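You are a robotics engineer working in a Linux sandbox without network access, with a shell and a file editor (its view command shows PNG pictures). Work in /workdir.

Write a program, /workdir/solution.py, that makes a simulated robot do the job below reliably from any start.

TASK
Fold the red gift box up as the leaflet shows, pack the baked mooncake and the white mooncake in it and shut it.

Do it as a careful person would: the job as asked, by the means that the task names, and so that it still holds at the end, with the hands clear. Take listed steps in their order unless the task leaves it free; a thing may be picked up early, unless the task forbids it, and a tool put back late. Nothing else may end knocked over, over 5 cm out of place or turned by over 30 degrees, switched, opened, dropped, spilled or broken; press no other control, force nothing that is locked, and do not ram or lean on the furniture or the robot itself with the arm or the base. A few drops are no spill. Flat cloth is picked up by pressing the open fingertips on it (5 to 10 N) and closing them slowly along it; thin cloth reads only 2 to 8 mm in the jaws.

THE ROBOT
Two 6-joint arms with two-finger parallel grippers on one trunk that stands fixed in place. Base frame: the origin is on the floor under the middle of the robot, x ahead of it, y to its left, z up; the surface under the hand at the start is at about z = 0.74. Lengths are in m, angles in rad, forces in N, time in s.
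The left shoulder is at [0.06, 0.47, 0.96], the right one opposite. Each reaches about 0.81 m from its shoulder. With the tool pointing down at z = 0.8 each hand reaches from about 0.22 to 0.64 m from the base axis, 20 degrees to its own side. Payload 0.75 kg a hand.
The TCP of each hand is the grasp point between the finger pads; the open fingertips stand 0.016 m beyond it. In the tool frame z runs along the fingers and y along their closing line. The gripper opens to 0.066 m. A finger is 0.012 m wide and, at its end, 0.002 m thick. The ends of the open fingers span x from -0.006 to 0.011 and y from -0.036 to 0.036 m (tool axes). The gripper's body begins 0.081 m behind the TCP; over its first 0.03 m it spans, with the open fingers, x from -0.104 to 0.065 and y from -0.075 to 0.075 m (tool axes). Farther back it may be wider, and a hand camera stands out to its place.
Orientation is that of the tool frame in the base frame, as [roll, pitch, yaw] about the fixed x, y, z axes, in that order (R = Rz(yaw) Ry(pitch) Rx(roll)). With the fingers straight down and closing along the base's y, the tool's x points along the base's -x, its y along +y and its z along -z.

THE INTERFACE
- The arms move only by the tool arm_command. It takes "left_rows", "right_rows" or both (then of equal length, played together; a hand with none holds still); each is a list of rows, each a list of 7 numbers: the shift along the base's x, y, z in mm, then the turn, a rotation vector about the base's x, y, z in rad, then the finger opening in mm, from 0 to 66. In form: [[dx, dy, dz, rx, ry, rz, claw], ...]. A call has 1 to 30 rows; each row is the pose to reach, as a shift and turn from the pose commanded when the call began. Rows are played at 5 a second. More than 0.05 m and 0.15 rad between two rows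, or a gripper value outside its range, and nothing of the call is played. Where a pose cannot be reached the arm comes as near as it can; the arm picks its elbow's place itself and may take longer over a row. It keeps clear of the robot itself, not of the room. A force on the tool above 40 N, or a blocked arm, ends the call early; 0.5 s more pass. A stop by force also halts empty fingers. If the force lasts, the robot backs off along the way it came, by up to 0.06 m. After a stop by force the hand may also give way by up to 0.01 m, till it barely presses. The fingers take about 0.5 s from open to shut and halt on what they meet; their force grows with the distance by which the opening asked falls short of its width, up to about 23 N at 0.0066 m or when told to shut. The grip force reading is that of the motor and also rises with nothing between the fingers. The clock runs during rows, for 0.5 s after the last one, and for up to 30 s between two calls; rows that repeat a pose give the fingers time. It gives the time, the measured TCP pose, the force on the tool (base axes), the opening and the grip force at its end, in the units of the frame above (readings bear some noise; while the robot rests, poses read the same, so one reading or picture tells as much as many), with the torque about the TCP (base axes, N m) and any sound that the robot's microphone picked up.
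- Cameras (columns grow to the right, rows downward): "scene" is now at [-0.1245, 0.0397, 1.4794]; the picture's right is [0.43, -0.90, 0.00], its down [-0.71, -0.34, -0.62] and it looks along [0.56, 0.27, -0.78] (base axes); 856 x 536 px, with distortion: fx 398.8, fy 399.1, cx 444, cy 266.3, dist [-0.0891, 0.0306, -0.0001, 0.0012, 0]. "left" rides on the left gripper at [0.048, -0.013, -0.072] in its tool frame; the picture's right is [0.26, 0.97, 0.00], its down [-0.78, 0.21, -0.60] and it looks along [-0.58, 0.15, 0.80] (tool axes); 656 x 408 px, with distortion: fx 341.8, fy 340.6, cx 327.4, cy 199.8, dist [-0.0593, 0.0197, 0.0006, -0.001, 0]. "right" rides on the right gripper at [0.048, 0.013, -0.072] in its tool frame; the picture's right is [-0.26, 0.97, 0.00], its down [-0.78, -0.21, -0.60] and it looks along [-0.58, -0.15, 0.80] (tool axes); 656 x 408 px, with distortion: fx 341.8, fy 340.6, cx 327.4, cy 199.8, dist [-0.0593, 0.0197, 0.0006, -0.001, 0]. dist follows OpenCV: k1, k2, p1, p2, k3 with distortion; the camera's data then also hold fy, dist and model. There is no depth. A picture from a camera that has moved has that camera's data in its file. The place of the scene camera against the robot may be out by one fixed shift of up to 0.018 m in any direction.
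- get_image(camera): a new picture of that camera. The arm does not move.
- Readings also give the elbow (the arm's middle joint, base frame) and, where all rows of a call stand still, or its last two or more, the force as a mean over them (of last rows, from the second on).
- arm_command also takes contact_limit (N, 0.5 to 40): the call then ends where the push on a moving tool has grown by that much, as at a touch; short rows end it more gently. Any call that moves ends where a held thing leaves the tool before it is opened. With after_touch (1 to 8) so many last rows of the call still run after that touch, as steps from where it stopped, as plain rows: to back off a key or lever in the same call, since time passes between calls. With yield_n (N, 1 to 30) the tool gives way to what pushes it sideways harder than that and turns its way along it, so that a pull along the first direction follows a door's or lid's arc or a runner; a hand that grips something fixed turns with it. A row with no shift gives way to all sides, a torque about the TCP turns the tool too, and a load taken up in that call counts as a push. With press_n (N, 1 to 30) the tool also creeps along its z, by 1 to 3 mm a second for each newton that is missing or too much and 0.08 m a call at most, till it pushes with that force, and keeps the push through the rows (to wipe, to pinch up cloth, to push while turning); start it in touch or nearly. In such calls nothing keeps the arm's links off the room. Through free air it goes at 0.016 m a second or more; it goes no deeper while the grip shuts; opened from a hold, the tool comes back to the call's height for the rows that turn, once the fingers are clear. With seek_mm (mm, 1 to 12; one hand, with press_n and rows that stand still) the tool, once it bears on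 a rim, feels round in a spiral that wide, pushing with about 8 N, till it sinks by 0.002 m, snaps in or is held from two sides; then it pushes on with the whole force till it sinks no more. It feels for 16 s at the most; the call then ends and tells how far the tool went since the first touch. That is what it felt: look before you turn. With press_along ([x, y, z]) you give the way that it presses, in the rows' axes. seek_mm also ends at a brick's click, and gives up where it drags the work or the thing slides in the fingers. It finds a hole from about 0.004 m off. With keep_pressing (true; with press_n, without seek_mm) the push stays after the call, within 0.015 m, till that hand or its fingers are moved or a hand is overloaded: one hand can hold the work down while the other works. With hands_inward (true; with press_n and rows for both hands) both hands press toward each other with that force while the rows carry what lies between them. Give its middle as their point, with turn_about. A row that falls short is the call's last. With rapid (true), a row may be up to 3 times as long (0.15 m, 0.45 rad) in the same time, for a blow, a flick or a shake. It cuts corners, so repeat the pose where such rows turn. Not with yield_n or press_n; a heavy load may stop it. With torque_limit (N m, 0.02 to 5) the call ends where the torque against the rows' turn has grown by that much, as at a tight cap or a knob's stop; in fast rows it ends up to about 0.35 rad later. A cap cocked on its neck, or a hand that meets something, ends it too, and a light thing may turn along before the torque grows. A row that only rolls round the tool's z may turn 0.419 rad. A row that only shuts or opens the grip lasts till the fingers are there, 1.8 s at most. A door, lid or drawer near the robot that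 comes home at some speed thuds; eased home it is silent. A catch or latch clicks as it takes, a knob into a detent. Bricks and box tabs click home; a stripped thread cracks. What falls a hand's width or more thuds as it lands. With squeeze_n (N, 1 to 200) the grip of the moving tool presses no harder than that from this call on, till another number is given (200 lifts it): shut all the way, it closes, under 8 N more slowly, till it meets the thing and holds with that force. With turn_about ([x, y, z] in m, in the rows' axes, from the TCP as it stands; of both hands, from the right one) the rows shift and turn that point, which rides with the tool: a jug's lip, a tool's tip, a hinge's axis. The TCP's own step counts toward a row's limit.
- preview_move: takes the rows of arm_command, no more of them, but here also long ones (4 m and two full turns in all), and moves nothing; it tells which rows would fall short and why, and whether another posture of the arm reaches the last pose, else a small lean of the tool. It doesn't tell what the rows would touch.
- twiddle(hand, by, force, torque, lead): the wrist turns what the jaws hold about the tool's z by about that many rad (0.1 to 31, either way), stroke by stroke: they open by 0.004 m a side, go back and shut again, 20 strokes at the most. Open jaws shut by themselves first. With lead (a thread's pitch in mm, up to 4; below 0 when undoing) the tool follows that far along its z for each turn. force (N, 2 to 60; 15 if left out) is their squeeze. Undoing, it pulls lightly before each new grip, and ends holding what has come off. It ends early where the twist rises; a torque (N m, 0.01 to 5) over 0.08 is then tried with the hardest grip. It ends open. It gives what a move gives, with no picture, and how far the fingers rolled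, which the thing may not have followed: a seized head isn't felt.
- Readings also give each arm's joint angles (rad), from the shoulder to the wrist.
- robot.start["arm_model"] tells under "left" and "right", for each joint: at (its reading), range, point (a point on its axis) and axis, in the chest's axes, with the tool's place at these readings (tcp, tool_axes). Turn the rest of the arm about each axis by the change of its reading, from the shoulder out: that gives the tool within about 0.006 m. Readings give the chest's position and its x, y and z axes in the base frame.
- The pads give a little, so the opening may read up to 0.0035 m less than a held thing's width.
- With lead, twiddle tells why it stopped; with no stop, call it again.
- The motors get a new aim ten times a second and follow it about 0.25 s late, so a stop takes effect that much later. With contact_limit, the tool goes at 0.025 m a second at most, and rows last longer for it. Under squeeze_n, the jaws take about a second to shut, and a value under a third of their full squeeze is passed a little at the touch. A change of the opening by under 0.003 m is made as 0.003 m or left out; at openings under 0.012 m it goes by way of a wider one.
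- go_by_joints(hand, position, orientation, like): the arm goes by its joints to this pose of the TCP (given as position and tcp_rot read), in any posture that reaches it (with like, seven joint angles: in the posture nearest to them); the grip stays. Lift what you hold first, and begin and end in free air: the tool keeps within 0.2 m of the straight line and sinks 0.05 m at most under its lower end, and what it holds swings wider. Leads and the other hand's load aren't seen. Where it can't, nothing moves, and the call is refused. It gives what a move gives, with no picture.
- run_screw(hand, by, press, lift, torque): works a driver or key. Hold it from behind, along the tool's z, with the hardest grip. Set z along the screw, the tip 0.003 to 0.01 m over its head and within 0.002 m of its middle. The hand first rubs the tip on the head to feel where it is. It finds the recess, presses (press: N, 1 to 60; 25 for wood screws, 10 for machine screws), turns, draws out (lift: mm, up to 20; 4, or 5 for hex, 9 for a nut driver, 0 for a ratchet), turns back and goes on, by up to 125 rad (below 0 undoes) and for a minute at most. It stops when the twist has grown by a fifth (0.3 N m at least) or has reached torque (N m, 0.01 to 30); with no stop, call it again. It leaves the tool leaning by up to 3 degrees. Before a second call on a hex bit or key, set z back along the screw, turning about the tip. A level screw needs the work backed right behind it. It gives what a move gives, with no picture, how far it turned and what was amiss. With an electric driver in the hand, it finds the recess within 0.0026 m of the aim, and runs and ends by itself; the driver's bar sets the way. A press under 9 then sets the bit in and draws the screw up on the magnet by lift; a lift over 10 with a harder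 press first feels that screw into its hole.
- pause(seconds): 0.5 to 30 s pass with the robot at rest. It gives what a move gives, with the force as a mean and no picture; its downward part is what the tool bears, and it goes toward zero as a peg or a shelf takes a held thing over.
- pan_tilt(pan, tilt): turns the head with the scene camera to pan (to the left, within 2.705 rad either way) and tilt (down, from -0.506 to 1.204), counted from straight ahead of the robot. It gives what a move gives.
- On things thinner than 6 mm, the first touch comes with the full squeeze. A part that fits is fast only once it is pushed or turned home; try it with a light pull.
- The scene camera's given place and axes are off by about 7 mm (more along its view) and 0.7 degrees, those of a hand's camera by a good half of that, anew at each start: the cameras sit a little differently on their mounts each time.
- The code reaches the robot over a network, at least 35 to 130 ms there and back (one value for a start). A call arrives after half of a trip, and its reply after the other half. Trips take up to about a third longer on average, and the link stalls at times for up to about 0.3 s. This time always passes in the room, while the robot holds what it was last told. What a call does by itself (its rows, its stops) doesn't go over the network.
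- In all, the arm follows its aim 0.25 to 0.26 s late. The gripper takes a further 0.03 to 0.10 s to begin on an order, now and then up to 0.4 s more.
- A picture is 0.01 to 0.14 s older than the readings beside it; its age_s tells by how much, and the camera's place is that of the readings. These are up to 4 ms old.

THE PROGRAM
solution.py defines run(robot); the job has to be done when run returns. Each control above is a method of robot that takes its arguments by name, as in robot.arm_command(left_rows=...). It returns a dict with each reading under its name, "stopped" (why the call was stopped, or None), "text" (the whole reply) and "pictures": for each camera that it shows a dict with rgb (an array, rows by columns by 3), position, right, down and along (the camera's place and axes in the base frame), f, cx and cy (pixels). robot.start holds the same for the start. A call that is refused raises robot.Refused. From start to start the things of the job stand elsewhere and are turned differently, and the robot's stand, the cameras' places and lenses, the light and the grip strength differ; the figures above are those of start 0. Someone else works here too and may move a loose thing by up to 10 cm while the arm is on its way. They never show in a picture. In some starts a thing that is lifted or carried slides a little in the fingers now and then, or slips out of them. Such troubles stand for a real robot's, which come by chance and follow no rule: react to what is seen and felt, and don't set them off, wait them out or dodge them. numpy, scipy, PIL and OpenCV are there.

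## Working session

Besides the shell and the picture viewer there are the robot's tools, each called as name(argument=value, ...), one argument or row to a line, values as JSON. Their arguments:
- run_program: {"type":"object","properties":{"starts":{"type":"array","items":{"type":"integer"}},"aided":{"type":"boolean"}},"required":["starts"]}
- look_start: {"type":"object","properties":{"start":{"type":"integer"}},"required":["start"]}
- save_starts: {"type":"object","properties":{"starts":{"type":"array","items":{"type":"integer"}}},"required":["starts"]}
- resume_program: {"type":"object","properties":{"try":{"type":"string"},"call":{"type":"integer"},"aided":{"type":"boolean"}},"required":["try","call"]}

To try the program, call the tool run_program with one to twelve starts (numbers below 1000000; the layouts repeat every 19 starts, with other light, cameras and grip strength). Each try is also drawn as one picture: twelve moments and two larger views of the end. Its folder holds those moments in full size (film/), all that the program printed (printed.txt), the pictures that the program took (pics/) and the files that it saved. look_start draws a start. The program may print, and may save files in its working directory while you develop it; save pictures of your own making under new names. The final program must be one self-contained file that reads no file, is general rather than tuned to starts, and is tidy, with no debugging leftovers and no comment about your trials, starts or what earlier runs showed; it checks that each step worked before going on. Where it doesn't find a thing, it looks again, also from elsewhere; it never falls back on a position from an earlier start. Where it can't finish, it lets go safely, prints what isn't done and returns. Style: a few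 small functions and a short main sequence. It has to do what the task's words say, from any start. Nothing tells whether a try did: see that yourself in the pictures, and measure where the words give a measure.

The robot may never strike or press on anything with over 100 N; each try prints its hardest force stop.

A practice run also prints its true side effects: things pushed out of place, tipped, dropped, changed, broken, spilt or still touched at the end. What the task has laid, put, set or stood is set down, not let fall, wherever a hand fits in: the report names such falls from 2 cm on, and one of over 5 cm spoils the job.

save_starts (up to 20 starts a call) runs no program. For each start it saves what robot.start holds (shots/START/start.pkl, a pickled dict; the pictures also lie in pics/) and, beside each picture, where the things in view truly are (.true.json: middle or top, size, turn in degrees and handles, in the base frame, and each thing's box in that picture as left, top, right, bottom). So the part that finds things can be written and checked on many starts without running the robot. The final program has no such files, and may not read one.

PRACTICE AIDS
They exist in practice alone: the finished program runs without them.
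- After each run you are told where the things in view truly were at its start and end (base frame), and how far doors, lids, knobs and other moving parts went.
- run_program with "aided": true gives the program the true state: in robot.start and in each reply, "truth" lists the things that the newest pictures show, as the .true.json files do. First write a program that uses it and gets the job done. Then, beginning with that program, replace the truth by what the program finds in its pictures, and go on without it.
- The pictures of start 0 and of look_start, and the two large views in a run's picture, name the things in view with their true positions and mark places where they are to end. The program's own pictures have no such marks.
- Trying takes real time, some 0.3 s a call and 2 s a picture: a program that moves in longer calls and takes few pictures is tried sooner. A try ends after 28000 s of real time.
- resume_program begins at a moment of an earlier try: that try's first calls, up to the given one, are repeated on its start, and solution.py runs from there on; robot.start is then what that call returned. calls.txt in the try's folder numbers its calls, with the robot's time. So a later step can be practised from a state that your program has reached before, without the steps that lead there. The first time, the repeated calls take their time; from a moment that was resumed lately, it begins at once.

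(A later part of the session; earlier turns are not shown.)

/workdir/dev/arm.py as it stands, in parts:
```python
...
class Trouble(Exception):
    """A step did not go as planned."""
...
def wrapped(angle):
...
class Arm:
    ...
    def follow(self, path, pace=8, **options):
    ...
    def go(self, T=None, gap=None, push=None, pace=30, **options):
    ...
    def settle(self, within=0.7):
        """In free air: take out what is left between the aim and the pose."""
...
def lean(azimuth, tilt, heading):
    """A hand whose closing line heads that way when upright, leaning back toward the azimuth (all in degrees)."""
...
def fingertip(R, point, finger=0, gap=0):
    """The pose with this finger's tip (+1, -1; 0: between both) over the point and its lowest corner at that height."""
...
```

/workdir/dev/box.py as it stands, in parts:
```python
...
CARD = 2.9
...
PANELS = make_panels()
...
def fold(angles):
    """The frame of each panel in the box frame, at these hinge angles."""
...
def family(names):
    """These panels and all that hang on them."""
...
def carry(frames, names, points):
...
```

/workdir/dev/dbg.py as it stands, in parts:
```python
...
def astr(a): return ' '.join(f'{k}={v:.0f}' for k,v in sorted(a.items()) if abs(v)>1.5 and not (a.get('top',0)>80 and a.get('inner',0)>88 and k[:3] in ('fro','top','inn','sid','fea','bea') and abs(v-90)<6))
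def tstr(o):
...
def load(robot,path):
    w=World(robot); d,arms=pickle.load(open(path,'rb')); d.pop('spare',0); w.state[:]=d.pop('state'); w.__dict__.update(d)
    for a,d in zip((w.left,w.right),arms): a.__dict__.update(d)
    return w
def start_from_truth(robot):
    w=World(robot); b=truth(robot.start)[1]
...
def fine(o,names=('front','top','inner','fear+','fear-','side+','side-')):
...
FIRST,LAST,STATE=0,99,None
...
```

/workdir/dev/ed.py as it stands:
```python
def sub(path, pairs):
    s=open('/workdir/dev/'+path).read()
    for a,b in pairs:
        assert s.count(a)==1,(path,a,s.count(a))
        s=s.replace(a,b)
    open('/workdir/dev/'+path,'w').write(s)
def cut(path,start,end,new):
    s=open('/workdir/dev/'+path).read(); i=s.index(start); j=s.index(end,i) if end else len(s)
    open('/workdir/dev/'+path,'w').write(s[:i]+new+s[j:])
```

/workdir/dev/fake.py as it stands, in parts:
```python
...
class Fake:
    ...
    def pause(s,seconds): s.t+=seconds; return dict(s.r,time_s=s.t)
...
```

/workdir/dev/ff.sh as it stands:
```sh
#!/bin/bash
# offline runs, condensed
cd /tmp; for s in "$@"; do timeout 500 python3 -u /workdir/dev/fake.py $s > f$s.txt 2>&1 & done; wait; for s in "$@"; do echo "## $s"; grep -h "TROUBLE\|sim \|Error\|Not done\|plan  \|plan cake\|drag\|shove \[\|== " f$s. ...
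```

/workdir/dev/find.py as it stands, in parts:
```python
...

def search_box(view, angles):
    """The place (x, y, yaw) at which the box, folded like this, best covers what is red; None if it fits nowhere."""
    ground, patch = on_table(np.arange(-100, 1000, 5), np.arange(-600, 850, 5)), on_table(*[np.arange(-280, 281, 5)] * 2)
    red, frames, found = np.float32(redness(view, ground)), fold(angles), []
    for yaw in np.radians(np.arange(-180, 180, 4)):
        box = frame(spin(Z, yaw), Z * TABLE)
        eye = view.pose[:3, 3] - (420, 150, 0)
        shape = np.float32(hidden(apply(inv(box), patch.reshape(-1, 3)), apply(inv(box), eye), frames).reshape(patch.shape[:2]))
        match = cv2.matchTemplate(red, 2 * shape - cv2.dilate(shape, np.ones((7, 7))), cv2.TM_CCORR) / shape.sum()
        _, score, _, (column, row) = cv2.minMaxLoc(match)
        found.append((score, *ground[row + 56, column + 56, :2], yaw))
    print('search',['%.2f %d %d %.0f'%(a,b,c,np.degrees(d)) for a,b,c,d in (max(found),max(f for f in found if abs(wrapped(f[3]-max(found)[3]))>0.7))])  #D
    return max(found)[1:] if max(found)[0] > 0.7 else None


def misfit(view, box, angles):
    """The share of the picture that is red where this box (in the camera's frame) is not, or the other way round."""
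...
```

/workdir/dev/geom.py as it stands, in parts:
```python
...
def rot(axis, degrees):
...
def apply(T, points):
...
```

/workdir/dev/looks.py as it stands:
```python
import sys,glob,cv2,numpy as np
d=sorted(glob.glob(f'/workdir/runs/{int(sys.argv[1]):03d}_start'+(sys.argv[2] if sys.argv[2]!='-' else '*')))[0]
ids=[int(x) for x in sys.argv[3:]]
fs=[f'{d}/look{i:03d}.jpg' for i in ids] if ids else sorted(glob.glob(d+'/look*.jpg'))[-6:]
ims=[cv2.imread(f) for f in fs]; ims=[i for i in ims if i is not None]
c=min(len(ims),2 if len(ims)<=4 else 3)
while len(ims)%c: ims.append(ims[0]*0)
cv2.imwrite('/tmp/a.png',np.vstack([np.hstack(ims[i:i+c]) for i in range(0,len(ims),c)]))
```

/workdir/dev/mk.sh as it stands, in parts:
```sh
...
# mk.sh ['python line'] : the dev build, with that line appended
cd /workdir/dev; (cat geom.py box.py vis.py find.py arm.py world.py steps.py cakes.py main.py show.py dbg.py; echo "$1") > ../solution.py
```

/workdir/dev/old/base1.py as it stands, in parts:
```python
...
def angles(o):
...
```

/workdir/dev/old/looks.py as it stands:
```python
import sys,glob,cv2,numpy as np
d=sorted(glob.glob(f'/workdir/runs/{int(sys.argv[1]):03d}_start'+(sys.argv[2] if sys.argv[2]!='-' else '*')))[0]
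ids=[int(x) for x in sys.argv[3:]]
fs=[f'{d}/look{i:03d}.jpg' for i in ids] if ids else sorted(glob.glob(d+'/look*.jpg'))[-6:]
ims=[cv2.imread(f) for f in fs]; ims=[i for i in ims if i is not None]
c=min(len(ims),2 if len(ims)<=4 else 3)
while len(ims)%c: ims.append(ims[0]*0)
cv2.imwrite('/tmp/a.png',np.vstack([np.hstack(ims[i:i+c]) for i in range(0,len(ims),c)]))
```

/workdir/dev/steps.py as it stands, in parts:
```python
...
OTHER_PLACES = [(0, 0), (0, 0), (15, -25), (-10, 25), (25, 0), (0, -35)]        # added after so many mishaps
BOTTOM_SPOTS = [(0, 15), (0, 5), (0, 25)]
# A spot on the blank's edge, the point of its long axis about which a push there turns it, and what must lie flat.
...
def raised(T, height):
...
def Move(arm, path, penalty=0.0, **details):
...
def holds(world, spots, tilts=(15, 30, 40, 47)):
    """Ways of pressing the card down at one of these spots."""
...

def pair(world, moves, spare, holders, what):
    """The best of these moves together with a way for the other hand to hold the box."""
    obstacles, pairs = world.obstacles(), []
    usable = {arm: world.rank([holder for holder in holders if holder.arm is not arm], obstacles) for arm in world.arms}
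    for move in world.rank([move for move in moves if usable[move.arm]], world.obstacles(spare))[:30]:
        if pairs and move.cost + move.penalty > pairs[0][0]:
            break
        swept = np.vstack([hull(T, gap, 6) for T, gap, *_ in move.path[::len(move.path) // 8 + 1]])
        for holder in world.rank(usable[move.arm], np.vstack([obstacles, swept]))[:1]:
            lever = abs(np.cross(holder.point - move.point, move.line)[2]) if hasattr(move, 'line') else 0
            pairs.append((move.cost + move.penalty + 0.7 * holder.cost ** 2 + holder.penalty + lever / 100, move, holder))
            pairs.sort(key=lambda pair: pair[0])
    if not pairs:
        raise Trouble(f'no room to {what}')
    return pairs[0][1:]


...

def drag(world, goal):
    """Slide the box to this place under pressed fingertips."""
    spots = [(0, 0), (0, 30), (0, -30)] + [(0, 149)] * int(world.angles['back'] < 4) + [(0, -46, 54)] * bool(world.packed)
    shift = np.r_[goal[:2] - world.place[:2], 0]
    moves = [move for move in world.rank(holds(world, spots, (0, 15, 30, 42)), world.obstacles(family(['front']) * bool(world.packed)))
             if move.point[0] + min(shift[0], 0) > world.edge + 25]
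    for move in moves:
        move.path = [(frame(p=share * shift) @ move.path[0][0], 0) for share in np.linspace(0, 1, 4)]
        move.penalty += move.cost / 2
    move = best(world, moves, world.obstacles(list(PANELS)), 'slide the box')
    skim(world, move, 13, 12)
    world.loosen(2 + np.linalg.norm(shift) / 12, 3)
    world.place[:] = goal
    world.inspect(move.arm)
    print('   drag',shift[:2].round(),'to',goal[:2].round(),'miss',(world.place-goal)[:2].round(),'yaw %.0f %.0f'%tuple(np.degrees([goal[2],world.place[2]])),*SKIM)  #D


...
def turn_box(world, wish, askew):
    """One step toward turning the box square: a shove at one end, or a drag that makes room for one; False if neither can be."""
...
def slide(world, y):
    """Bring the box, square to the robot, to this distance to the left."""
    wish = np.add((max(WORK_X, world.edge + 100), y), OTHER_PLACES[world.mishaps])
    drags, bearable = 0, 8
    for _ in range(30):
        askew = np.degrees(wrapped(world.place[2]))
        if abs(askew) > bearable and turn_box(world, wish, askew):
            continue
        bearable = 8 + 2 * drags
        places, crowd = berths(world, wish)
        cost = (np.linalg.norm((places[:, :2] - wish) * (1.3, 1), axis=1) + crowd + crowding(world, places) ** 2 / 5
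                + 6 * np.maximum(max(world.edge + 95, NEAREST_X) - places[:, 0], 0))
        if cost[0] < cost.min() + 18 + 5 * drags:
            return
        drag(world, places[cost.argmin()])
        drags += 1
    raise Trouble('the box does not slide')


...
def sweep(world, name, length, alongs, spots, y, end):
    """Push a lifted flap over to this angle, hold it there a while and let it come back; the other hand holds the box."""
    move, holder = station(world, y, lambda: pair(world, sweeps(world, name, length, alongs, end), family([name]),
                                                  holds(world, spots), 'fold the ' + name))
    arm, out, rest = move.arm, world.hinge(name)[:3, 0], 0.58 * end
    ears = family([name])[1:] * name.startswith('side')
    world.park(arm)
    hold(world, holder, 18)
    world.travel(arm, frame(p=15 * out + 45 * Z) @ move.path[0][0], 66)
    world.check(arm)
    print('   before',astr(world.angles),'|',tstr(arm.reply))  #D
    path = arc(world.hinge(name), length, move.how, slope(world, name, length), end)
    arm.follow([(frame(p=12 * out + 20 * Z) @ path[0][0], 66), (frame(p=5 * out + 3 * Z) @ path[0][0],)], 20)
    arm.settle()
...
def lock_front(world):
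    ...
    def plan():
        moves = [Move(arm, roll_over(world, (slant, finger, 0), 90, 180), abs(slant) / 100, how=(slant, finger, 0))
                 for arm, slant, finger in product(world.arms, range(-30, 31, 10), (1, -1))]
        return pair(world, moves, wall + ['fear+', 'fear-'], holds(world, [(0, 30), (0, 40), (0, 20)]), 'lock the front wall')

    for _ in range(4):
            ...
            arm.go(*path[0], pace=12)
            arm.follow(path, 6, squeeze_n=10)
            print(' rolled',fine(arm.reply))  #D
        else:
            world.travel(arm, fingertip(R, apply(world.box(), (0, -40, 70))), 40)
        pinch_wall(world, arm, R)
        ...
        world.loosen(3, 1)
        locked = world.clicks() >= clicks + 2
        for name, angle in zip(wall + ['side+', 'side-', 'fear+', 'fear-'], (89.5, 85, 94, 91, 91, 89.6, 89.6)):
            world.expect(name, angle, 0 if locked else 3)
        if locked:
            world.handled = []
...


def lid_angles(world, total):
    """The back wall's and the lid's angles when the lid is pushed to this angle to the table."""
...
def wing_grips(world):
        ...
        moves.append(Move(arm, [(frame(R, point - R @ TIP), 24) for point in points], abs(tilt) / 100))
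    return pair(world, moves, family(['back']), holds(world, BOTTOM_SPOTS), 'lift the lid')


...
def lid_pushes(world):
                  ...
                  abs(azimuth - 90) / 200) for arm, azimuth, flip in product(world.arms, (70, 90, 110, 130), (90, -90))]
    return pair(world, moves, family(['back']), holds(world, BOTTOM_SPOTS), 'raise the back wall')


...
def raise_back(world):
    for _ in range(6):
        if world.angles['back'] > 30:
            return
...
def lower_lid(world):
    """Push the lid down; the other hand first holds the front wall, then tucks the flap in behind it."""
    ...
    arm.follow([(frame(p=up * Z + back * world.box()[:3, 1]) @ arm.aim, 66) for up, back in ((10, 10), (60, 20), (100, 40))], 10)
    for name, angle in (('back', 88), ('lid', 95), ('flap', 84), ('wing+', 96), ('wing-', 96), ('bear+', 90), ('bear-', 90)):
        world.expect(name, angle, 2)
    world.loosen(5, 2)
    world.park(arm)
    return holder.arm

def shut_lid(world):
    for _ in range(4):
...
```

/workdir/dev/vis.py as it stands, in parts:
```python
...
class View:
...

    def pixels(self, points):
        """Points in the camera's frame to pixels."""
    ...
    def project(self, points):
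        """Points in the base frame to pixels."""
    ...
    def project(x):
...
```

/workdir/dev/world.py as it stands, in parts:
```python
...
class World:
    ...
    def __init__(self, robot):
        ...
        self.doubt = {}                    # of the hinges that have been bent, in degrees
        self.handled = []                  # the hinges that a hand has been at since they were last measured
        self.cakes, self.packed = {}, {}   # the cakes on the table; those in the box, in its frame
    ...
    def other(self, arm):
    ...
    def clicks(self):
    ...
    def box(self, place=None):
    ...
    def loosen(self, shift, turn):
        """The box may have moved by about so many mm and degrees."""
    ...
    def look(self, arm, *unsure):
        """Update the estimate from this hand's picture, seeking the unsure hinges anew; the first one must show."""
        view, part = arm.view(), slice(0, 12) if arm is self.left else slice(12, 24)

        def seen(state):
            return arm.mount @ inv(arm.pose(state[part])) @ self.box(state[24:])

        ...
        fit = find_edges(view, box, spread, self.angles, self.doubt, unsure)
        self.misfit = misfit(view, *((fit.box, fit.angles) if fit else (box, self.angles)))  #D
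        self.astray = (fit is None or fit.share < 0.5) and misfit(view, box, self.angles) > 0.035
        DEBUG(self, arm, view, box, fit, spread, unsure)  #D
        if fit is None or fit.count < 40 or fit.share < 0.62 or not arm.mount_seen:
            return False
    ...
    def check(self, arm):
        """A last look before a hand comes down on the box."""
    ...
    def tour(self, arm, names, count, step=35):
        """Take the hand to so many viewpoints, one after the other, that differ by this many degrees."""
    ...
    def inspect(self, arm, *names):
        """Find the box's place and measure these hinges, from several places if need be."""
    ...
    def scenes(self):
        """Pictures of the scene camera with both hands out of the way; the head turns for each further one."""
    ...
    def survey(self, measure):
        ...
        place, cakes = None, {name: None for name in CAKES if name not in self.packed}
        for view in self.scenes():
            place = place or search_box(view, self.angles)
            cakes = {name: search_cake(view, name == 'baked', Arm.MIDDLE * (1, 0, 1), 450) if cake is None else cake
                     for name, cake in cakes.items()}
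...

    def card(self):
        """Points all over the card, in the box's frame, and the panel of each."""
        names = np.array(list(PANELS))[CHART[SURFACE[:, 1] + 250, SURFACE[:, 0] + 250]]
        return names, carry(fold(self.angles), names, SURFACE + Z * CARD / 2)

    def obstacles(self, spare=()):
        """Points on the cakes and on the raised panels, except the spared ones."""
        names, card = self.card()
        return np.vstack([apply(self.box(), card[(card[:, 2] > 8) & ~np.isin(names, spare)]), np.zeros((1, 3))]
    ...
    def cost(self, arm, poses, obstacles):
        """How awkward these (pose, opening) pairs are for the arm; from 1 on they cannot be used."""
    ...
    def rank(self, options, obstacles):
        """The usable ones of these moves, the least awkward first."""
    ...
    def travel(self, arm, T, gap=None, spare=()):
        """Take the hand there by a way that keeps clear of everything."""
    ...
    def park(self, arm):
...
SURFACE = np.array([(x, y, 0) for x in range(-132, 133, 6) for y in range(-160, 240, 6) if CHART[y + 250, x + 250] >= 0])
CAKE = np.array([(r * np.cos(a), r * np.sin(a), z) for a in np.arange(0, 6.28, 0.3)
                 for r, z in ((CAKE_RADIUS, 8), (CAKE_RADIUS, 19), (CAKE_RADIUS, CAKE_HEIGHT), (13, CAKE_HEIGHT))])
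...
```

```bash
cd /workdir; grep -v "^cake \|^search" runs/086_start0/printed.txt | cut -c1-200 | awk '/TROUBLE shut_lid/{n++} n<1||/TROUBLE/{print} n==2{exit}' | head -120
```

```text
== 16 crease flap t=1498 cpu 1 wall 4
  turn plan -23 [0. 0.] [array([-66., 215.,   0.]), -57, np.float64(-8.180757337170338)]
  plan shove | l cost 0.21 tilt 3 az 122 cam -118
look 1 l n 22 share 0.63 mis 0.01 step [ 0.5  0.  -0.1] [-0. -0. -0.] flap=15 wing+=97 wing-=99
   shove [-66. 215.] -8 to [396. -75.] miss [ 1. -4.] yaw -0 -1 l touch -1.5 lag [14.1  8.5] dz 0.1 F [-12.   2.  12.] reach 421
  plan  | l cost 0.27 tilt 27 az 39 cam 172 | r cost 0.68 tilt 40 az -94 cam 86
   before flap=13 wing+=97 wing-=98 | flap=12 wing+=99 wing-=98 box [402. -78. 742.] -1 t0
 end l tip [-37.2 194.6  35.7] err [2.8 0.6 1.9] gap 27 F [-4.4  7.7  2.7] | flap=91 wing+=99 wing-=98 box [402. -78. 742.] -1 t0
 end l tip [-37.2 194.6  35.7] err [2.8 0.6 1.9] gap 27 F [-4.4  7.7  2.7] | flap=91 wing+=99 wing-=98 box [402. -78. 742.] -1 t0
[-0.2 -7.6 -0.7]
look 5 l n 270 share 0.74 mis 0.00 step [-5.8 -0.1  0. ] [ 0.   0.5 -0.7] flap=53 wing+=97 wing-=98
flap seen flap=53 wing+=97 wing-=98 | flap=51 wing+=99 wing-=98 box [401. -81. 742.] 0 t0
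== 17 raise_back t=1554 cpu 9 wall 81
  plan  | l cost 0.17 tilt 17 az 63 cam 91 | r cost 0.32 tilt 15 az -80 cam 100
look 6 r n 103 share 0.65 mis 0.02 step [ 1.3  0.1 -0.4] [ 0.   0.1 -0.1] flap=53 wing+=97 wing-=98
   lifted 3.4 back=42 flap=51 wing-=94 box [400. -81. 741.] 0 t0
look 7 r n 191 share 0.69 mis 0.01 step [ 1.4  0.5 -0.5] [ 0.2 -0.2  0.4] back=12 flap=52 wing+=97 wing-=96
back seen back=12 flap=52 wing+=97 wing-=96 | back=14 flap=51 wing+=99 wing-=96 box [399. -82. 741.] -1 t0
  plan  | l cost 0.33 tilt 47 az 89 cam 89 | r cost 0.34 tilt 30 az 180 cam -0
look 8 r n 85 share 0.61 mis 0.01 step [-0.1  0.3 -0.1] [-0.1 -0.  -0.2] back=11 flap=52 wing+=98 wing-=95
 in l tip [ 25.9  65.5 135.9] err [25.4 21.2 -1.6] gap 0 F [-3.  13.4  0.3] | back=64 flap=51 lid=30 wing+=99 box [401. -84. 741.] -15 t0
look 9 r n 31 share 0.24 mis 0.15 step [-0.8 -4.3 -1.5] [ 1.  -0.8  1.6] back=-14 flap=52 lid=126 wing+=97 wing-=96
look 10 none mis 0.09
look 11 r n 366 share 0.65 mis 0.03 step [19.8  0.2  8.4] [-5.3 -3.7 12.4] back=27 flap=49 lid=15 wing+=98 wing-=96
back seen back=27 flap=49 lid=15 wing+=98 wing-=96 | back=28 flap=51 lid=13 wing+=99 wing-=57 box [397. -87. 741.] -15 t0
look 12 r n 64 share 0.51 mis 0.01 step [-1.2  0.7  0.3] [-0.   0.  -0.1] back=27 flap=49 lid=15 wing+=98 wing-=96
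look 13 r n 115 share 0.75 mis 0.01 step [-1.5 -4.1 -1.4] [ 0.1 -0.6  1.3] back=26 flap=49 lid=14 wing+=98 wing-=96
   drag [-7. 32.] to [387. -56.] miss [ 4. -0.] yaw -15 -17 r touch -0.8 lag [-8.8  9. ] dz -0.0 F [ -4. -10.  13.] reach 523
  plan  | l cost 0.17 tilt 43 az 93 cam -87 | r cost 0.41 tilt 15 az -178 cam 2
look 14 r n 73 share 0.62 mis 0.01 step [ 0.6  1.8 -0. ] [-0. -0. -0.] back=25 flap=49 lid=14 wing+=98 wing-=96
 in l tip [ 23.   85.1 132.6] err [21.4 35.8 -4.6] gap 0 F [-2.4 15.9 -0.8] | back=56 flap=51 lid=31 wing+=99 box [396. -60. 741.] -18 t0
back seen back=30 flap=49 lid=13 wing+=98 wing-=96 | back=30 flap=51 lid=15 wing+=99 wing-=57 box [395. -62. 741.] -18 t0
  plan  | l cost 0.22 tilt 43 az 91 cam -89 | r cost 0.40 tilt 15 az -178 cam 2
look 16 r n 78 share 0.63 mis 0.01 step [-0.5  0.9  0.4] [-0. -0. -0.] back=29 flap=49 lid=13 wing+=98 wing-=96
 in l tip [  9.9  54.6 145.3] err [9.  7.4 7.7] gap 0 F [-4.2  6.3  2.8] | back=56 flap=79 lid=33 wing+=99 box [395. -62. 741.] -18 t0
back seen back=23 flap=48 lid=16 wing+=98 wing-=96 | back=25 flap=52 lid=15 wing+=99 wing-=57 box [392. -65. 741.] -18 t0
  plan  | l cost 0.22 tilt 43 az 92 cam -88 | r cost 0.37 tilt 15 az -179 cam 1
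look 18 r n 61 share 0.50 mis 0.01 step [-0.5  0.3  0.1] [ 0. -0.  0.] back=24 flap=48 lid=16 wing+=98 wing-=96
 in l tip [ 21.8  86.7 133.8] err [21.1 36.2 -3.3] gap 0 F [-2.2 14.6 -0.5] | back=58 flap=52 lid=30 wing+=99 box [392. -65. 741.] -18 t0
back seen back=30 flap=48 lid=12 wing+=98 wing-=96 | back=29 flap=52 lid=15 wing+=99 wing-=57 box [389. -69. 741.] -19 t0
look 20 r n 75 share 0.60 mis 0.01 step [0.4 1.3 0.5] [ 0.  -0.   0.1] back=29 flap=48 lid=13 wing+=98 wing-=96
look 21 r n 110 share 0.62 mis 0.01 step [-0.2 -4.8 -3.3] [ 0.  -0.4  0.6] back=29 flap=48 lid=13 wing+=98 wing-=96
   drag [ 1. 12.] to [387. -56.] miss [ 6. -1.] yaw -20 -20 r touch -1.1 lag [-1.   5.4] dz -0.1 F [ -6. -10.  13.] reach 525
  plan  | l cost 0.23 tilt 43 az 90 cam -90 | r cost 0.42 tilt 15 az -178 cam 2
look 22 r n 89 share 0.70 mis 0.01 step [0.4 1.9 0.3] [ 0. -0.  0.] back=28 flap=48 lid=13 wing+=98 wing-=96
 in l tip [ 21.1  84.1 134.2] err [19.2 36.3 -3.2] gap 0 F [-2.9 14.3 -0.2] | back=58 flap=52 lid=30 wing+=99 box [396. -58. 741.] -20 t0
back seen back=30 flap=48 lid=12 wing+=98 wing-=95 | back=30 flap=52 lid=15 wing+=99 wing-=57 box [394. -61. 741.] -20 t0
TROUBLE raise_back () the back wall does not stay up | back=30 flap=52 lid=15 wing+=99 box [396. -59. 741.] -20 t0
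survey (np.float64(425.0), np.float64(-60.0), np.float64(-0.4188790204786391)) {'baked': array([ 360.7, -180.6,  740. ]), 'white': array([ 438.1, -178. ,  740. ])}
look 24 r n 482 share 0.74 mis 0.01 step [ 22.1 -17.9 -16. ] [ 0.   1.9 -2.2] back=30 flap=49 lid=14 wing+=97 wing-=95
  plan  | l cost 0.23 tilt 43 az 89 cam -91 | r cost 0.42 tilt 15 az -178 cam 2
look 25 r n 88 share 0.69 mis 0.01 step [ 1.  -0.4 -0.8] [ 0.  -0.   0.1] back=29 flap=49 lid=14 wing+=97 wing-=96
 in l tip [ 19.4  84.8 134.1] err [19.2 35.5 -3.3] gap 0 F [-1.6 14.5 -0.5] | back=58 flap=52 lid=30 wing+=99 box [394. -60. 741.] -21 t0
back seen back=30 flap=48 lid=13 wing+=97 wing-=95 | back=30 flap=52 lid=15 wing+=99 wing-=57 box [393. -62. 741.] -21 t0
  plan  | l cost 0.26 tilt 43 az 88 cam -92 | r cost 0.43 tilt 15 az -178 cam 2
look 27 r n 74 share 0.56 mis 0.01 step [-0.8  0.  -0. ] [-0.   0.  -0.1] back=31 flap=48 lid=13 wing+=97 wing-=95
 in l tip [ 20.   82.7 134.7] err [19.3 35.1 -2.8] gap 0 F [-2.3 14.   0.2] | back=59 flap=52 lid=30 wing+=99 box [393. -61. 741.] -21 t0
back seen back=29 flap=48 lid=14 wing+=97 wing-=95 | back=30 flap=51 lid=15 wing+=99 wing-=57 box [391. -63. 741.] -22 t0
  plan  | l cost 0.26 tilt 43 az 88 cam -92 | r cost 0.44 tilt 15 az -178 cam 2
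look 29 r n 89 share 0.70 mis 0.01 step [-0.7  1.7  0.4] [-0.  -0.1  0.1] back=29 flap=48 lid=14 wing+=97 wing-=95
 in l tip [ 19.4  82.3 134.4] err [17.7 33.9 -3. ] gap 0 F [-1.3 14.5  0.3] | back=59 flap=51 lid=30 wing+=99 box [391. -63. 741.] -22 t0
back seen back=30 flap=48 lid=12 wing+=97 wing-=94 | back=30 flap=51 lid=15 wing+=99 wing-=57 box [389. -65. 741.] -22 t0
== 18 pack_cake baked t=2000 cpu 81 wall 593
  plan cake (np.float64(117.29063858421758), 0) | r cost 0.57 tilt 0 az -180 cam -153
   cake baked [32] [ 325.2 -178.9  740. ] seen [ 322.9 -183.3  740. ] true [ 330. -186.  755.]
   close [33] [-0.7 -1.5  0. ]
   grip 51.2 3.4 height 64.95475686895031
   grip 51.0 2.8 true [365. -51. 772.]
   cake baked [35] [358.1 -52.  742.9] seen [359.2 -51.8 742.9] true [365. -53. 758.]
   packed [-30.1   2.4   2.9] back=30 lid=15 wing+=99 wing-=57 box [390. -65. 741.] -22 t0
== 19 pack_cake white t=2038 cpu 83 wall 620
  plan cake (np.float64(17.262467230249786), 0) | r cost 0.82 tilt 0 az -180 cam 107
   cake white [37] [ 402.6 -176.3  740. ] seen [ 398.7 -180.3  740. ] true [ 405. -184.  755.]
   close [38] [ 0.2 -0.2  0. ]
   grip 51.4 3.5 height 64.95475686895031
   grip 51.4 3.6 true [422. -81. 767.]
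   cake white [40] [414.9 -75.6 742.9] seen [417.3 -77.9 742.9] true [422. -79. 758.]
   packed [34.1  0.5  2.9] back=30 flap=51 lid=15 wing+=99 box [390. -65. 741.] -22 t0
== 20 shut_lid t=2067 cpu 84 wall 645
look 41 r n 206 share 0.76 mis 0.06 step [ 0.4 -0.6 -0.8] [ 0.1  0.1 -0. ] back=29 flap=48 lid=14 wing+=97 wing-=94
look 42 r n 25 share 0.07 mis 0.12 step [-4.8 -1.6 -0.2] [-0.   0.1 -0.2] back=29 flap=48 lid=14 wing+=97 wing-=94
look 43 r n 40 share 0.13 mis 0.13 step [16.3 -9.4 -6.1] [ 0.1  0.4 -0.5] back=30 flap=48 lid=14 wing+=97 wing-=94
look 44 r n 127 share 0.26 mis 0.08 step [-8.8 20.8 16.2] [-0.  -0.4  0.6] back=27 flap=48 lid=13 wing+=96 wing-=94
look 45 r n 202 share 0.52 mis 0.08 step [ 11.2 -40.4 -26.9] [ 0.1  0.3 -0.4] back=29 flap=48 lid=14 wing+=97 wing-=94
   drag [  0. -56.] to [ 386. -121.] miss [-3. 50.] yaw -23 -22 r touch -1.1 lag [2.9 2.6] dz -9.5 F [ 4.  4. -3.] reach 430
  plan  | l cost 0.40 tilt 42 az 86 cam 166 | r cost 0.94 tilt 48 az -112 cam 68
look 47 r n 230 share 0.67 mis 0.07 step [ 0.2  0.5 -0.5] [-0.1 -0.  -0.3] back=22 flap=48 lid=11 wing+=97 wing-=94
 in l tip [ 4.3 59.4 49. ] err [4.  4.  4.7] gap 63 F [-5.2  9.3  6.4] | back=91 flap=51 lid=45 wing+=99 wing-=56 box [388. -73. 742.] -22 t0
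 148 80 3 r tip [  1.1 -46.1  82. ] err [1.1 1.6 1.8] gap 0 F [-4.3 -5.5  4.8] | back=91 flap=92 lid=50 wing+=99 wing-=45 box [388. -74. 741.] -22 t0
 148 118 5 r tip [  2.8 -33.3  72.7] err [ 2.7 -0.3  0.9] gap 0 F [-4.3 -6.2  2.6] | back=91 flap=120 lid=51 wing+=99 wing-=43 box [388. -74. 741.] -22 t0
 148 118 6 r tip [  2.2 -32.4  72.5] err [2.1 0.6 0.7] gap 0 F [-4.3 -6.3  2.1] | back=91 flap=121 lid=51 wing+=99 wing-=43 box [388. -74. 741.] -22 t0
 157 112 6 r tip [  1.1 -36.   60.1] err [1.  2.4 1.6] gap 0 F [ 0.1 -0.4  3.1] | back=91 flap=120 lid=59 wing+=99 wing-=29 box [388. -74. 741.] -22 t0
 157 75 0 r tip [  0.  -53.4  63.9] err [-0.  -0.1 -2. ] gap 0 F [ 3.3  1.8 -3.6] | back=91 flap=89 lid=60 wing+=99 wing-=27 box [388. -74. 741.] -22 t0
 alone l tip [ 3.5 56.7 44.6] err [3.6 2.6 1.5] gap 63 F [-2.4  4.4  4.1] | back=91 flap=89 lid=60 wing+=99 wing-=27 box [388. -74. 741.] -22 t0
 down l tip [ 3.5 58.4 47.7] err [3.6 4.3 4.1] gap 63 F [-4.1  8.9  7.1] | back=91 flap=43 lid=83 wing+=99 wing-=-6 box [388. -75. 741.] -21 t0
look 48 r n 370 share 0.57 mis 0.05 step [-0.9 -1.4 -1.6] [-0.   0.3 -0.2] back=88 flap=84 lid=-9 wing+=96 wing-=96
look 49 r n 317 share 0.58 mis 0.06 step [ 2.5 -1.  -1. ] [-0.   0.2 -0.4] back=88 flap=84 lid=-11 wing+=95 wing-=96
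look 50 r n 186 share 0.43 mis 0.11 step [-13.2  -0.6   9.4] [-0.3  0.3 -0.3] back=90 flap=84 lid=90 wing+=96 wing-=96
look 51 r n 188 share 0.43 mis 0.06 step [-0.3  4.9  3.9] [ 0.  -0.   0.1] back=88 flap=84 lid=-44 wing+=96 wing-=96
TROUBLE shut_lid () cannot make out the box's lid | back=51 flap=57 lid=42 wing+=99 box [387. -76. 741.] -21 t0
TROUBLE shut_lid () cannot make out the box's back and lid | back=45 flap=57 lid=37 wing+=99 wing-=26 box [387. -76. 741.] -21 t0
```

View /workdir/runs/086_start0/film.png

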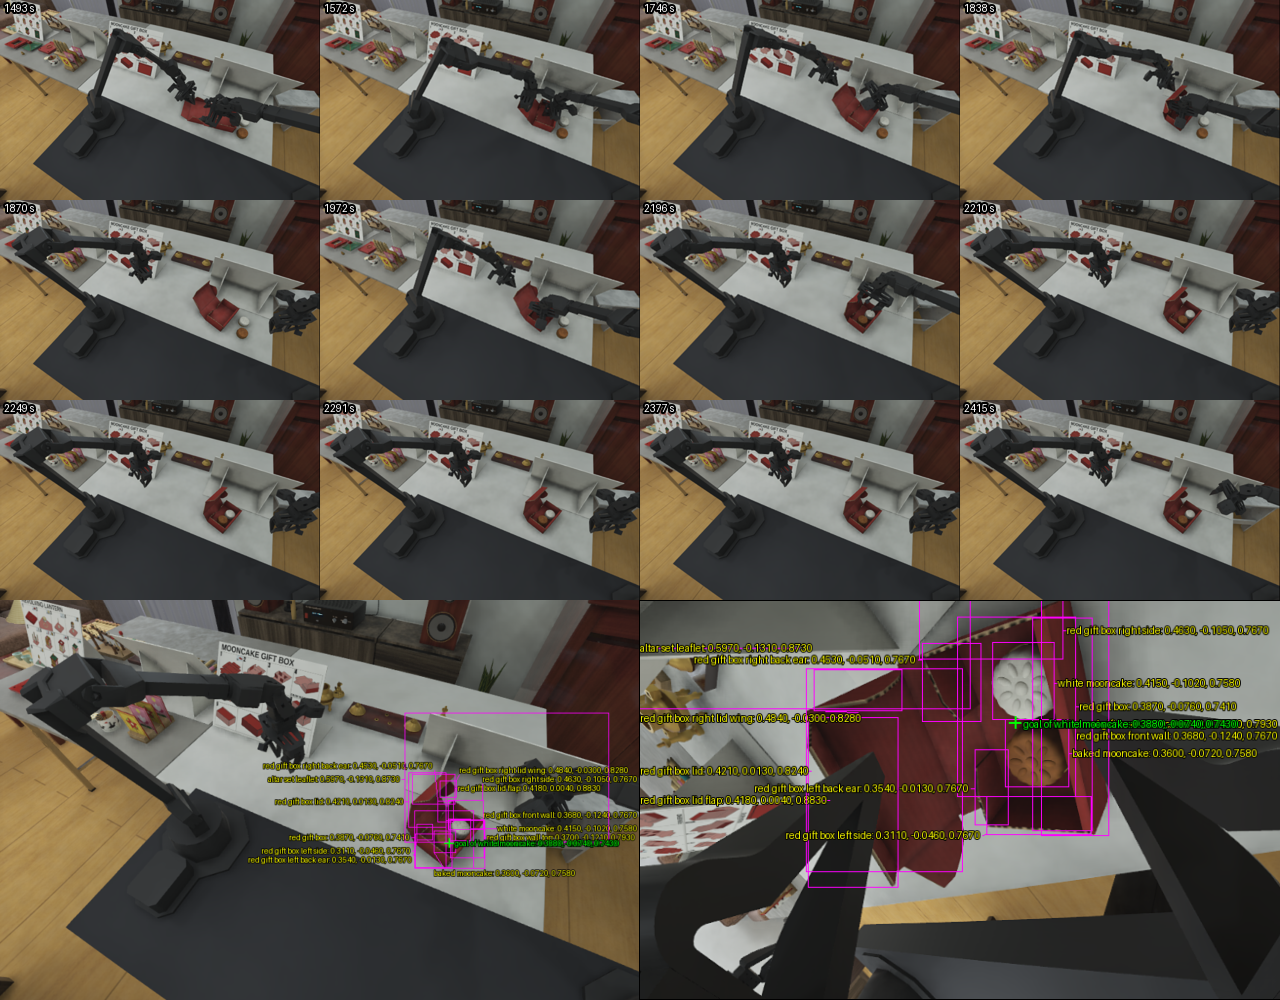

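```bash
cd /workdir; cat runs/084_start{0,5,9}/printed.txt | grep "^look" | awk '{print $2,$5,$7,$9}' | tr '\n' ';' | cut -c1-2500; echo; python3 dev/looks.py 86 0 8 12 41 47 48 50
```

```text
66 63 0.38 0.01;125 75 0.71 0.00;127 91 0.54 0.01;130 109 0.61 0.01;133 56 0.57 0.00;134 81 0.61 0.00;135 319 0.67 0.01;138 96 0.71 0.00;140 54 0.50 0.00;141 88 0.67 0.00;151 271 0.66 0.01;152 76 0.57 0.01;155 114 0.64 0.01;157 281 0.65 0.01;158 271 0.66 0.01;159 275 0.68 0.01;53 50 0.40 0.01;76 70 0.67 0.00;77 127 0.70 0.01;78 97 0.50 0.01;79 171 0.55 0.02;82 60 0.71 0.01;84 87 0.71 0.00;91 72 0.74 0.01;101 143 0.73 0.01;109 297 0.72 0.02;110 132 0.71 0.01;111 134 0.74 0.01;116 117 0.67 0.01;118 110 0.72 0.00;119 102 0.48 0.01;120 160 0.70 0.01;121 71 0.67 0.00;135 346 0.68 0.01;136 340 0.66 0.01;137 368 0.73 0.01;30 9 0.35 0.00;47 64 0.68 0.01;
```

View /tmp/a.png

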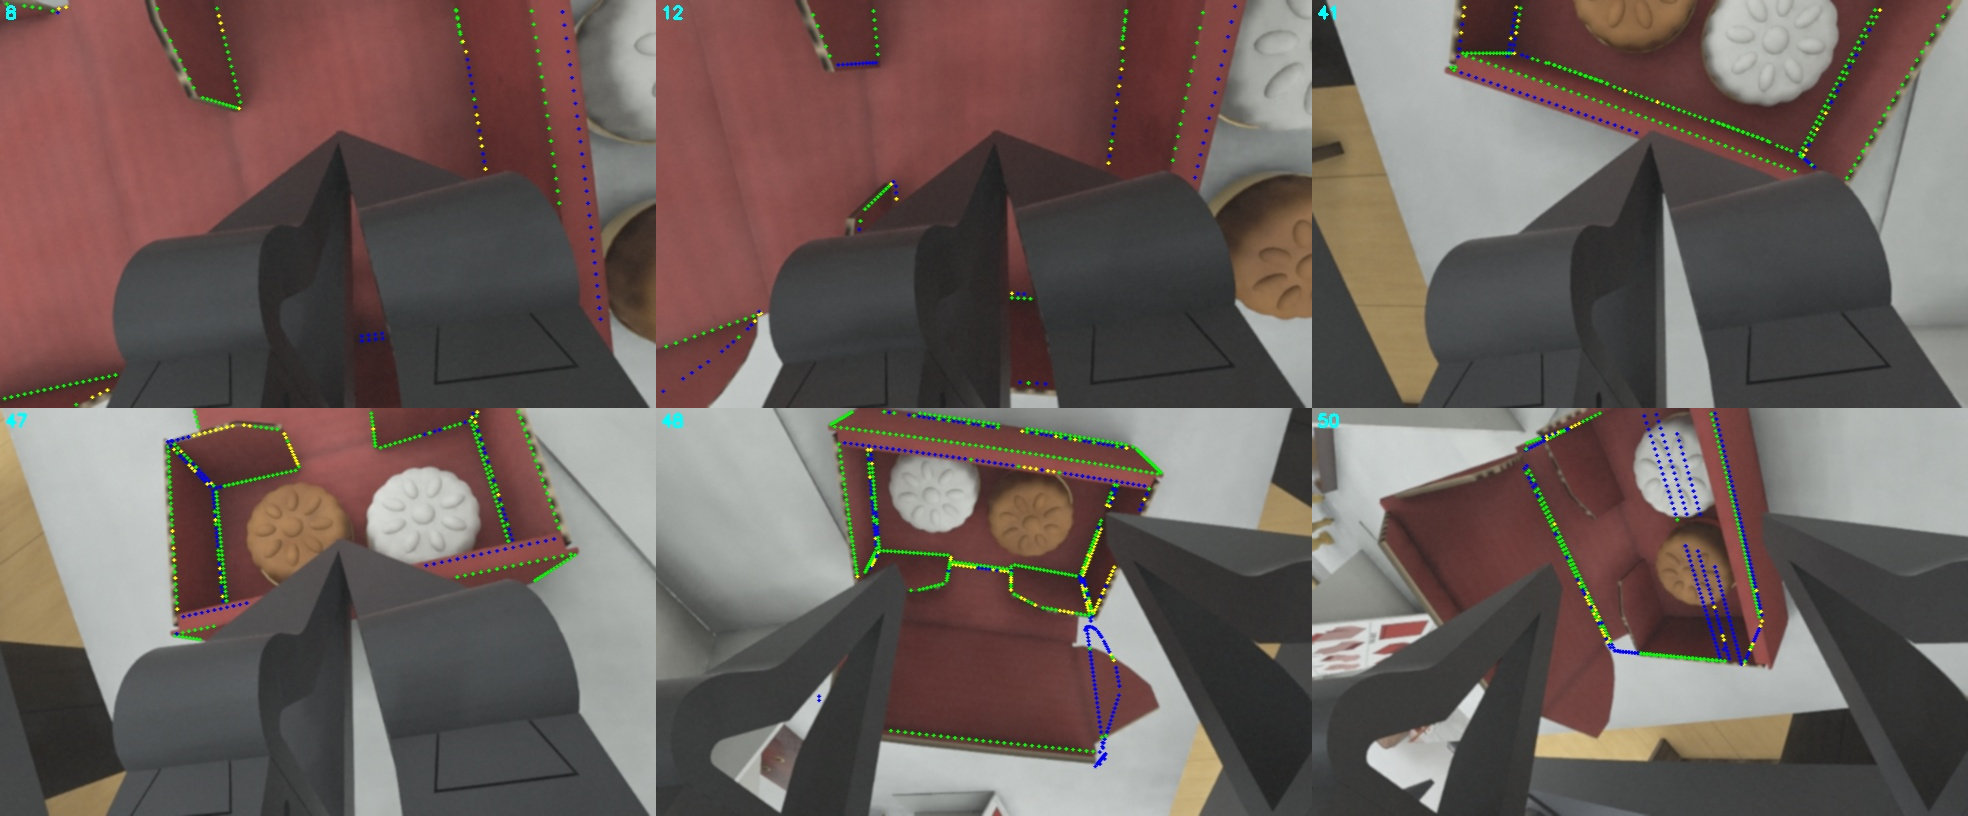

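```bash
cd /workdir/dev; cat > /tmp/e2.py <<'E'
import sys; sys.path.insert(0,'/workdir/dev')
from ed import *
sub('vis.py',[
("""    def pixels(self, points):""","""    def mask(self, points):
        \"\"\"Take no notice of what lies within the outline of these points (base frame).\"\"\"
        outline = cv2.convexHull(np.int32(self.project(points)))
        for image in (self.dark, self.near_dark):
            cv2.fillConvexPoly(image, outline, 1)

    def pixels(self, points):"""),
])
sub('find.py',[("def search_box(view, angles):","def search_box(view, angles, yaws):"),
("for yaw in np.radians(np.arange(-180, 180, 4)):","for yaw in yaws:"),
("max(f for f in found if abs(wrapped(f[3]-max(found)[3]))>0.7))","max(f for f in found if abs(wrapped(f[3]-max(found)[3]))>0.5))"),
])
sub('world.py',[
("""        view, part = arm.view(), slice(0, 12) if arm is self.left else slice(12, 24)
""","""        view, part = arm.view(), slice(0, 12) if arm is self.left else slice(12, 24)
        for cake in self.packed.values() if self.angles['lid'] < 70 else ():
            view.mask(apply(self.box(), cake + CAKE * (1.15, 1.15, 1)))
"""),
("""        self.misfit = misfit(view, *((fit.box, fit.angles) if fit else (box, self.angles)))  #D
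        self.astray = (fit is None or fit.share < 0.5) and misfit(view, box, self.angles) > 0.035
""","""        self.misfit = misfit(view, *((fit.box, fit.angles) if fit else (box, self.angles)))  #D
        self.astray = misfit(view, box, self.angles) > 0.04
"""),
("if fit is None or fit.count < 40 or fit.share < 0.62 or not arm.mount_seen:","if not (fit and fit.count > 40 and fit.share - 4 * misfit(view, fit.box, fit.angles) > 0.5 and arm.mount_seen):"),
("""        for view in self.scenes():
            place = place or search_box(view, self.angles)
""","""        turns = np.arange(-180, 180, 4) if max(self.angles.values()) < 25 else np.arange(-44, 45, 4)
        for view in self.scenes():
            place = place or search_box(view, self.angles, wrapped(self.place[2] + np.radians(turns)))
"""),
("""    def card(self):""","""    def card(self, changed=()):"""),
("carry(fold(self.angles), names, SURFACE + Z * CARD / 2)","carry(fold({**self.angles, **dict(changed)}), names, SURFACE + Z * CARD / 2)"),
("""    def obstacles(self, spare=()):""","""    def obstacles(self, spare=(), changed=()):"""),
("names, card = self.card()","names, card = self.card(changed)"),
("""        self.handled = []  ""","""        self.locked = False                # whether the front wall is
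        self.handled = []  """),
])
sub('steps.py',[
("""def pair(world, moves, spare, holders, what):
    \"\"\"The best of these moves together with a way for the other hand to hold the box.\"\"\"
    obstacles, pairs = world.obstacles(), []
""","""def pair(world, moves, spare, holders, bends, what):
    \"\"\"The best of these moves together with a way for the other hand to hold the box, clear of the card as it bends.\"\"\"
    obstacles, pairs = np.vstack([world.obstacles(changed=bend) for bend in [()] + bends]), []
"""),
("""                                                  holds(world, spots), 'fold the ' + name))""",
"""                                                  holds(world, spots), [{name: end * i / 5} for i in (2, 3, 4, 5)], 'fold the ' + name))"""),
("holds(world, spots), 'fold the ' + name)\n\n    for","holds(world, spots), [{name: 90}], 'fold the ' + name)\n\n    for"),
("holds(world, [(0, 30), (0, 40), (0, 20)]), 'lock the front wall')","holds(world, [(0, 30), (0, 40), (0, 20)]),\n                    [{'front': 90, 'top': 45}, {'front': 90, 'top': 90}], 'lock the front wall')"),
("holds(world, BOTTOM_SPOTS), 'lift the lid')","holds(world, BOTTOM_SPOTS), [{'back': 48}], 'lift the lid')"),
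("holds(world, BOTTOM_SPOTS), 'raise the back wall')","holds(world, BOTTOM_SPOTS), [lid_angles(world, total) for total in (70, 85, 101)],\n                'raise the back wall')"),
("BOTTOM_SPOTS = [(0, 15), (0, 5), (0, 25)]","BOTTOM_SPOTS = [(0, 15), (0, 5), (0, 25), (0, -5)]"),
("""def drag(world, goal):
    \"\"\"Slide the box to this place under pressed fingertips.\"\"\"
    spots = [(0, 0), (0, 30), (0, -30)] + [(0, 149)] * int(world.angles['back'] < 4) + [(0, -46, 54)] * bool(world.packed)
    shift = np.r_[goal[:2] - world.place[:2], 0]
    moves = [move for move in world.rank(holds(world, spots, (0, 15, 30, 42)), world.obstacles(family(['front']) * bool(world.packed)))
""","""def haul(world, goal):
    \"\"\"Take the box by its locked front wall and slide it, square to the robot, to this place; False if no hand can.\"\"\"
    goal = np.r_[goal[:2], goal[2] - wrapped(goal[2])]
    grips = [fingertip(rot(Y, slant) @ lean(0, 0, heading), (0, -48.2, 38)) for slant in range(-30, 31, 15) for heading in (90, -90)]
    moves = [Move(arm, [(world.box(place) @ T, 30) for place in np.linspace(world.place, goal, 4)], abs(T[0, 2]) / 4)
             for arm, T in product(world.arms, grips) if world.locked]
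    for move in world.rank(moves, world.obstacles(list(PANELS)))[:1]:
        arm, start = move.arm, move.path[0][0]
        world.park(world.other(arm))
        world.travel(arm, raised(start, 60), 30)
        world.check(arm)
        arm.go(raised(start, 24), pace=15)
        arm.settle()
        arm.follow([(start,)] + [(start, 0)] * 4, 15, squeeze_n=12)
        g=arm.opening  #D
        arm.follow([(T,) for T, _ in move.path[1:]], 8)
        arm.settle(2)
        arm.follow([(arm.aim, 30)] * 3 + [(raised(arm.aim, 80), 66)], 15, squeeze_n=200)
        world.loosen(4, 3)
        world.place[:] = goal
        world.inspect(arm)
        print('   haul',arm.side[0],'cost %.2f grip %.1f'%(move.cost,g),'to',goal[:2].round(),'miss',(world.place-goal)[:2].round(),'yaw %.0f'%np.degrees(world.place[2]),tstr(arm.reply))  #D
        return True
    return False


def drag(world, goal):
    \"\"\"Slide the box to this place under pressed fingertips, unless it can be taken by its wall.\"\"\"
    if haul(world, goal):
        return
    spots = [(0, 0), (0, 30), (0, -30)] + [(0, 149)] * int(world.angles['back'] < 4)
    shift = np.r_[goal[:2] - world.place[:2], 0]
    moves = [move for move in world.rank(holds(world, spots, (0, 15, 30, 42)), world.obstacles())
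"""),
("""    drags, bearable = 0, 8
    for _ in range(30):
        askew = np.degrees(wrapped(world.place[2]))
        if abs(askew) > bearable and turn_box(world, wish, askew):
            continue
        bearable = 8 + 2 * drags
""","""    drags = 0
    for _ in range(30):
        askew = np.degrees(wrapped(world.place[2]))
"""),
("""        if cost[0] < cost.min() + 18 + 5 * drags:
            return
        drag(world, places[cost.argmin()])
        drags += 1
""","""        if abs(askew) > 3 + 2 * drags and haul(world, places[cost.argmin()]):
            drags += 1
        elif not (abs(askew) > 8 + drags and turn_box(world, wish, askew)):
            if cost[0] < cost.min() + 18 + 5 * drags:
                return
            drag(world, places[cost.argmin()])
            drags += 1
"""),
("""        locked = world.clicks() >= clicks + 2
""","""        world.locked = world.clicks() >= clicks + 2
"""),
("0 if locked else 3)\n        if locked:","0 if world.locked else 3)\n        if world.locked:"),
("if world.angles['back'] > 30:","if world.angles['back'] > 33:"),
("""    for name, angle in (('back', 88), ('lid', 95), ('flap', 84), ('wing+', 96), ('wing-', 96), ('bear+', 90), ('bear-', 90)):
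        world.expect(name, angle, 2)
    world.loosen(5, 2)
""","""    world.loosen(5, 2)
"""),
])
cut('steps.py',"def shut_lid(world):",None,'''def stays_shut(world, arm):
    """Whether the box looks shut. Till then the hands keep clear of a lid that has sprung open again."""
    def expect(*angles):
        for name, angle in zip(('back', 'lid', 'flap'), angles):
            world.expect(name, angle, 3)

    expect(46, 38, 60)
    world.robot.pause(seconds=6)
    for _ in world.tour(arm, (), 3):
        expect(88, 94, 84)
        if world.look(arm):
            return world.angles['back'] + world.angles['lid'] > 174
        expect(46, 38, 60)
    return False


def shut_lid(world):
    for _ in range(3):
        arm = lower_lid(world)
        shut=stays_shut(world, arm); print('shut',shut,astr(world.angles),'|',fine(arm.reply,('back','lid','flap','wing+','wing-','bear+','bear-','front')))  #D
        if shut:
            return
        world.inspect(arm, 'back', 'lid', 'flap')
    raise Trouble('the lid does not stay shut')
''')
sub('steps.py',[("""        shut=stays_shut(world, arm); print('shut',shut,astr(world.angles),'|',fine(arm.reply,('back','lid','flap','wing+','wing-','bear+','bear-','front')))  #D
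        if shut:
            return
""","""        if stays_shut(world, arm):
            print('shut',astr(world.angles),'|',fine(arm.reply,('back','lid','flap','wing+','wing-','bear+','bear-','front')))  #D
            return
""")])
sub('dbg.py',[("    for a,d in zip((w.left,w.right),arms): a.__dict__.update(d)\n","    for a,d in zip((w.left,w.right),arms): a.__dict__.update(d)\n    w.locked=w.locked or FIRST>10\n")])
sub('ff.sh',[('drag\\|shove','drag\\|haul\\|shove')])
E
python3 /tmp/e2.py && ./mk.sh && cd .. && dev/ff.sh 0 5
```

```text
## 0
== 0;== 1; d to [423. 232.] ; s -20 to [410. 247.] ; d to [459. 246.] ; s -20 to [452. 264.] ; d to [360. 218.] ; s -20 to [361. 176.] ; d to [369. 246.] ; s -20 to [355. 206.] ; d to [360. 260.] ; s -35 to [307. 210.] ; d to [333. 288.] ; s -20 to [293. 276.] ; d to [387. 50.] ;== 2; d to [387. 160.] ;== 3; d to [387. 50.] ;== 4; d to [405. 160.] ; d to [405. 50.] ;== 5;== 6;== 7;== 8; d to [405. 22.] ;== 9; d to [405. 50.] ; plan | r 0.37 | l 0.82;== 10; plan | r 0.73 | l 0.83;== 11; haul l 0.50 grip 0.0 to [405. 160.] ;== 12;== 13; haul l 0.05 grip 0.0 to [389. 160.] ;== 14; d to [405. -70.] ;== 15;== 16;== 17; haul r 0.44 grip 0.0 to [437. -98.] ; plan | l 0.59 | r 0.98;== 18; haul r 0.44 grip 0.0 to [405. -70.] ;== 19; plan cake (np.float64(39.99999999999999), 0) | r 0.81;== 20;sim 1216.9999999999982 calls 663 pics 127 cpu 112.49786686897278;
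## 5
== 0;== 1; d to [297. 246.] ; s 20 to [294. 266.] ; d to [297. 218.] ; s 20 to [288. 235.] ; d to [306. 134.] ; s 35 to [278. 153.] ; d to [324. 78.] ; s 17 to [307. 80.] ; d to [360. 50.] ;== 2; d to [360. 174.] ;== 3; d to [360. 50.] ; d to [328. 50.] ;== 4; d to [387. 160.] ; d to [378. 50.] ;== 5;== 6; d to [387. 78.] ;== 7;== 8; plan | l 0.19 | r 0.86;== 9;== 10; plan | r 0.87 | l 0.61;== 11; haul l 0.31 grip 0.0 to [396. 160.] ;== 12;== 13; haul l 0.12 grip 0.0 to [396. 132.] ;== 14; haul l 0.65 grip 0.0 to [387. 0.] ; plan | l 0.43 | r 0.88;== 15; haul r 0.24 grip 0.0 to [396. -70.] ;== 16;== 17;TROUBLE raise_back () no room to raise the back wall | ;TROUBLE raise_back () no room to raise the back wall | ;TROUBLE raise_back () no room to raise the back wall | ; haul r 0.07 grip 0.0 to [386. -45.] ; haul r 0.20 grip 0.0 to [354. 11.] ; plan | l 0.24 | r 0.95;== 18; haul r 0.20 grip 0.0 to [396. -70.] ;== 19; plan cake (np.float64(40.000000000000014), 0) | r 0.81;== 20;sim 1245.999999999997 calls 684 pics 125 cpu 168.68317198753357;
```

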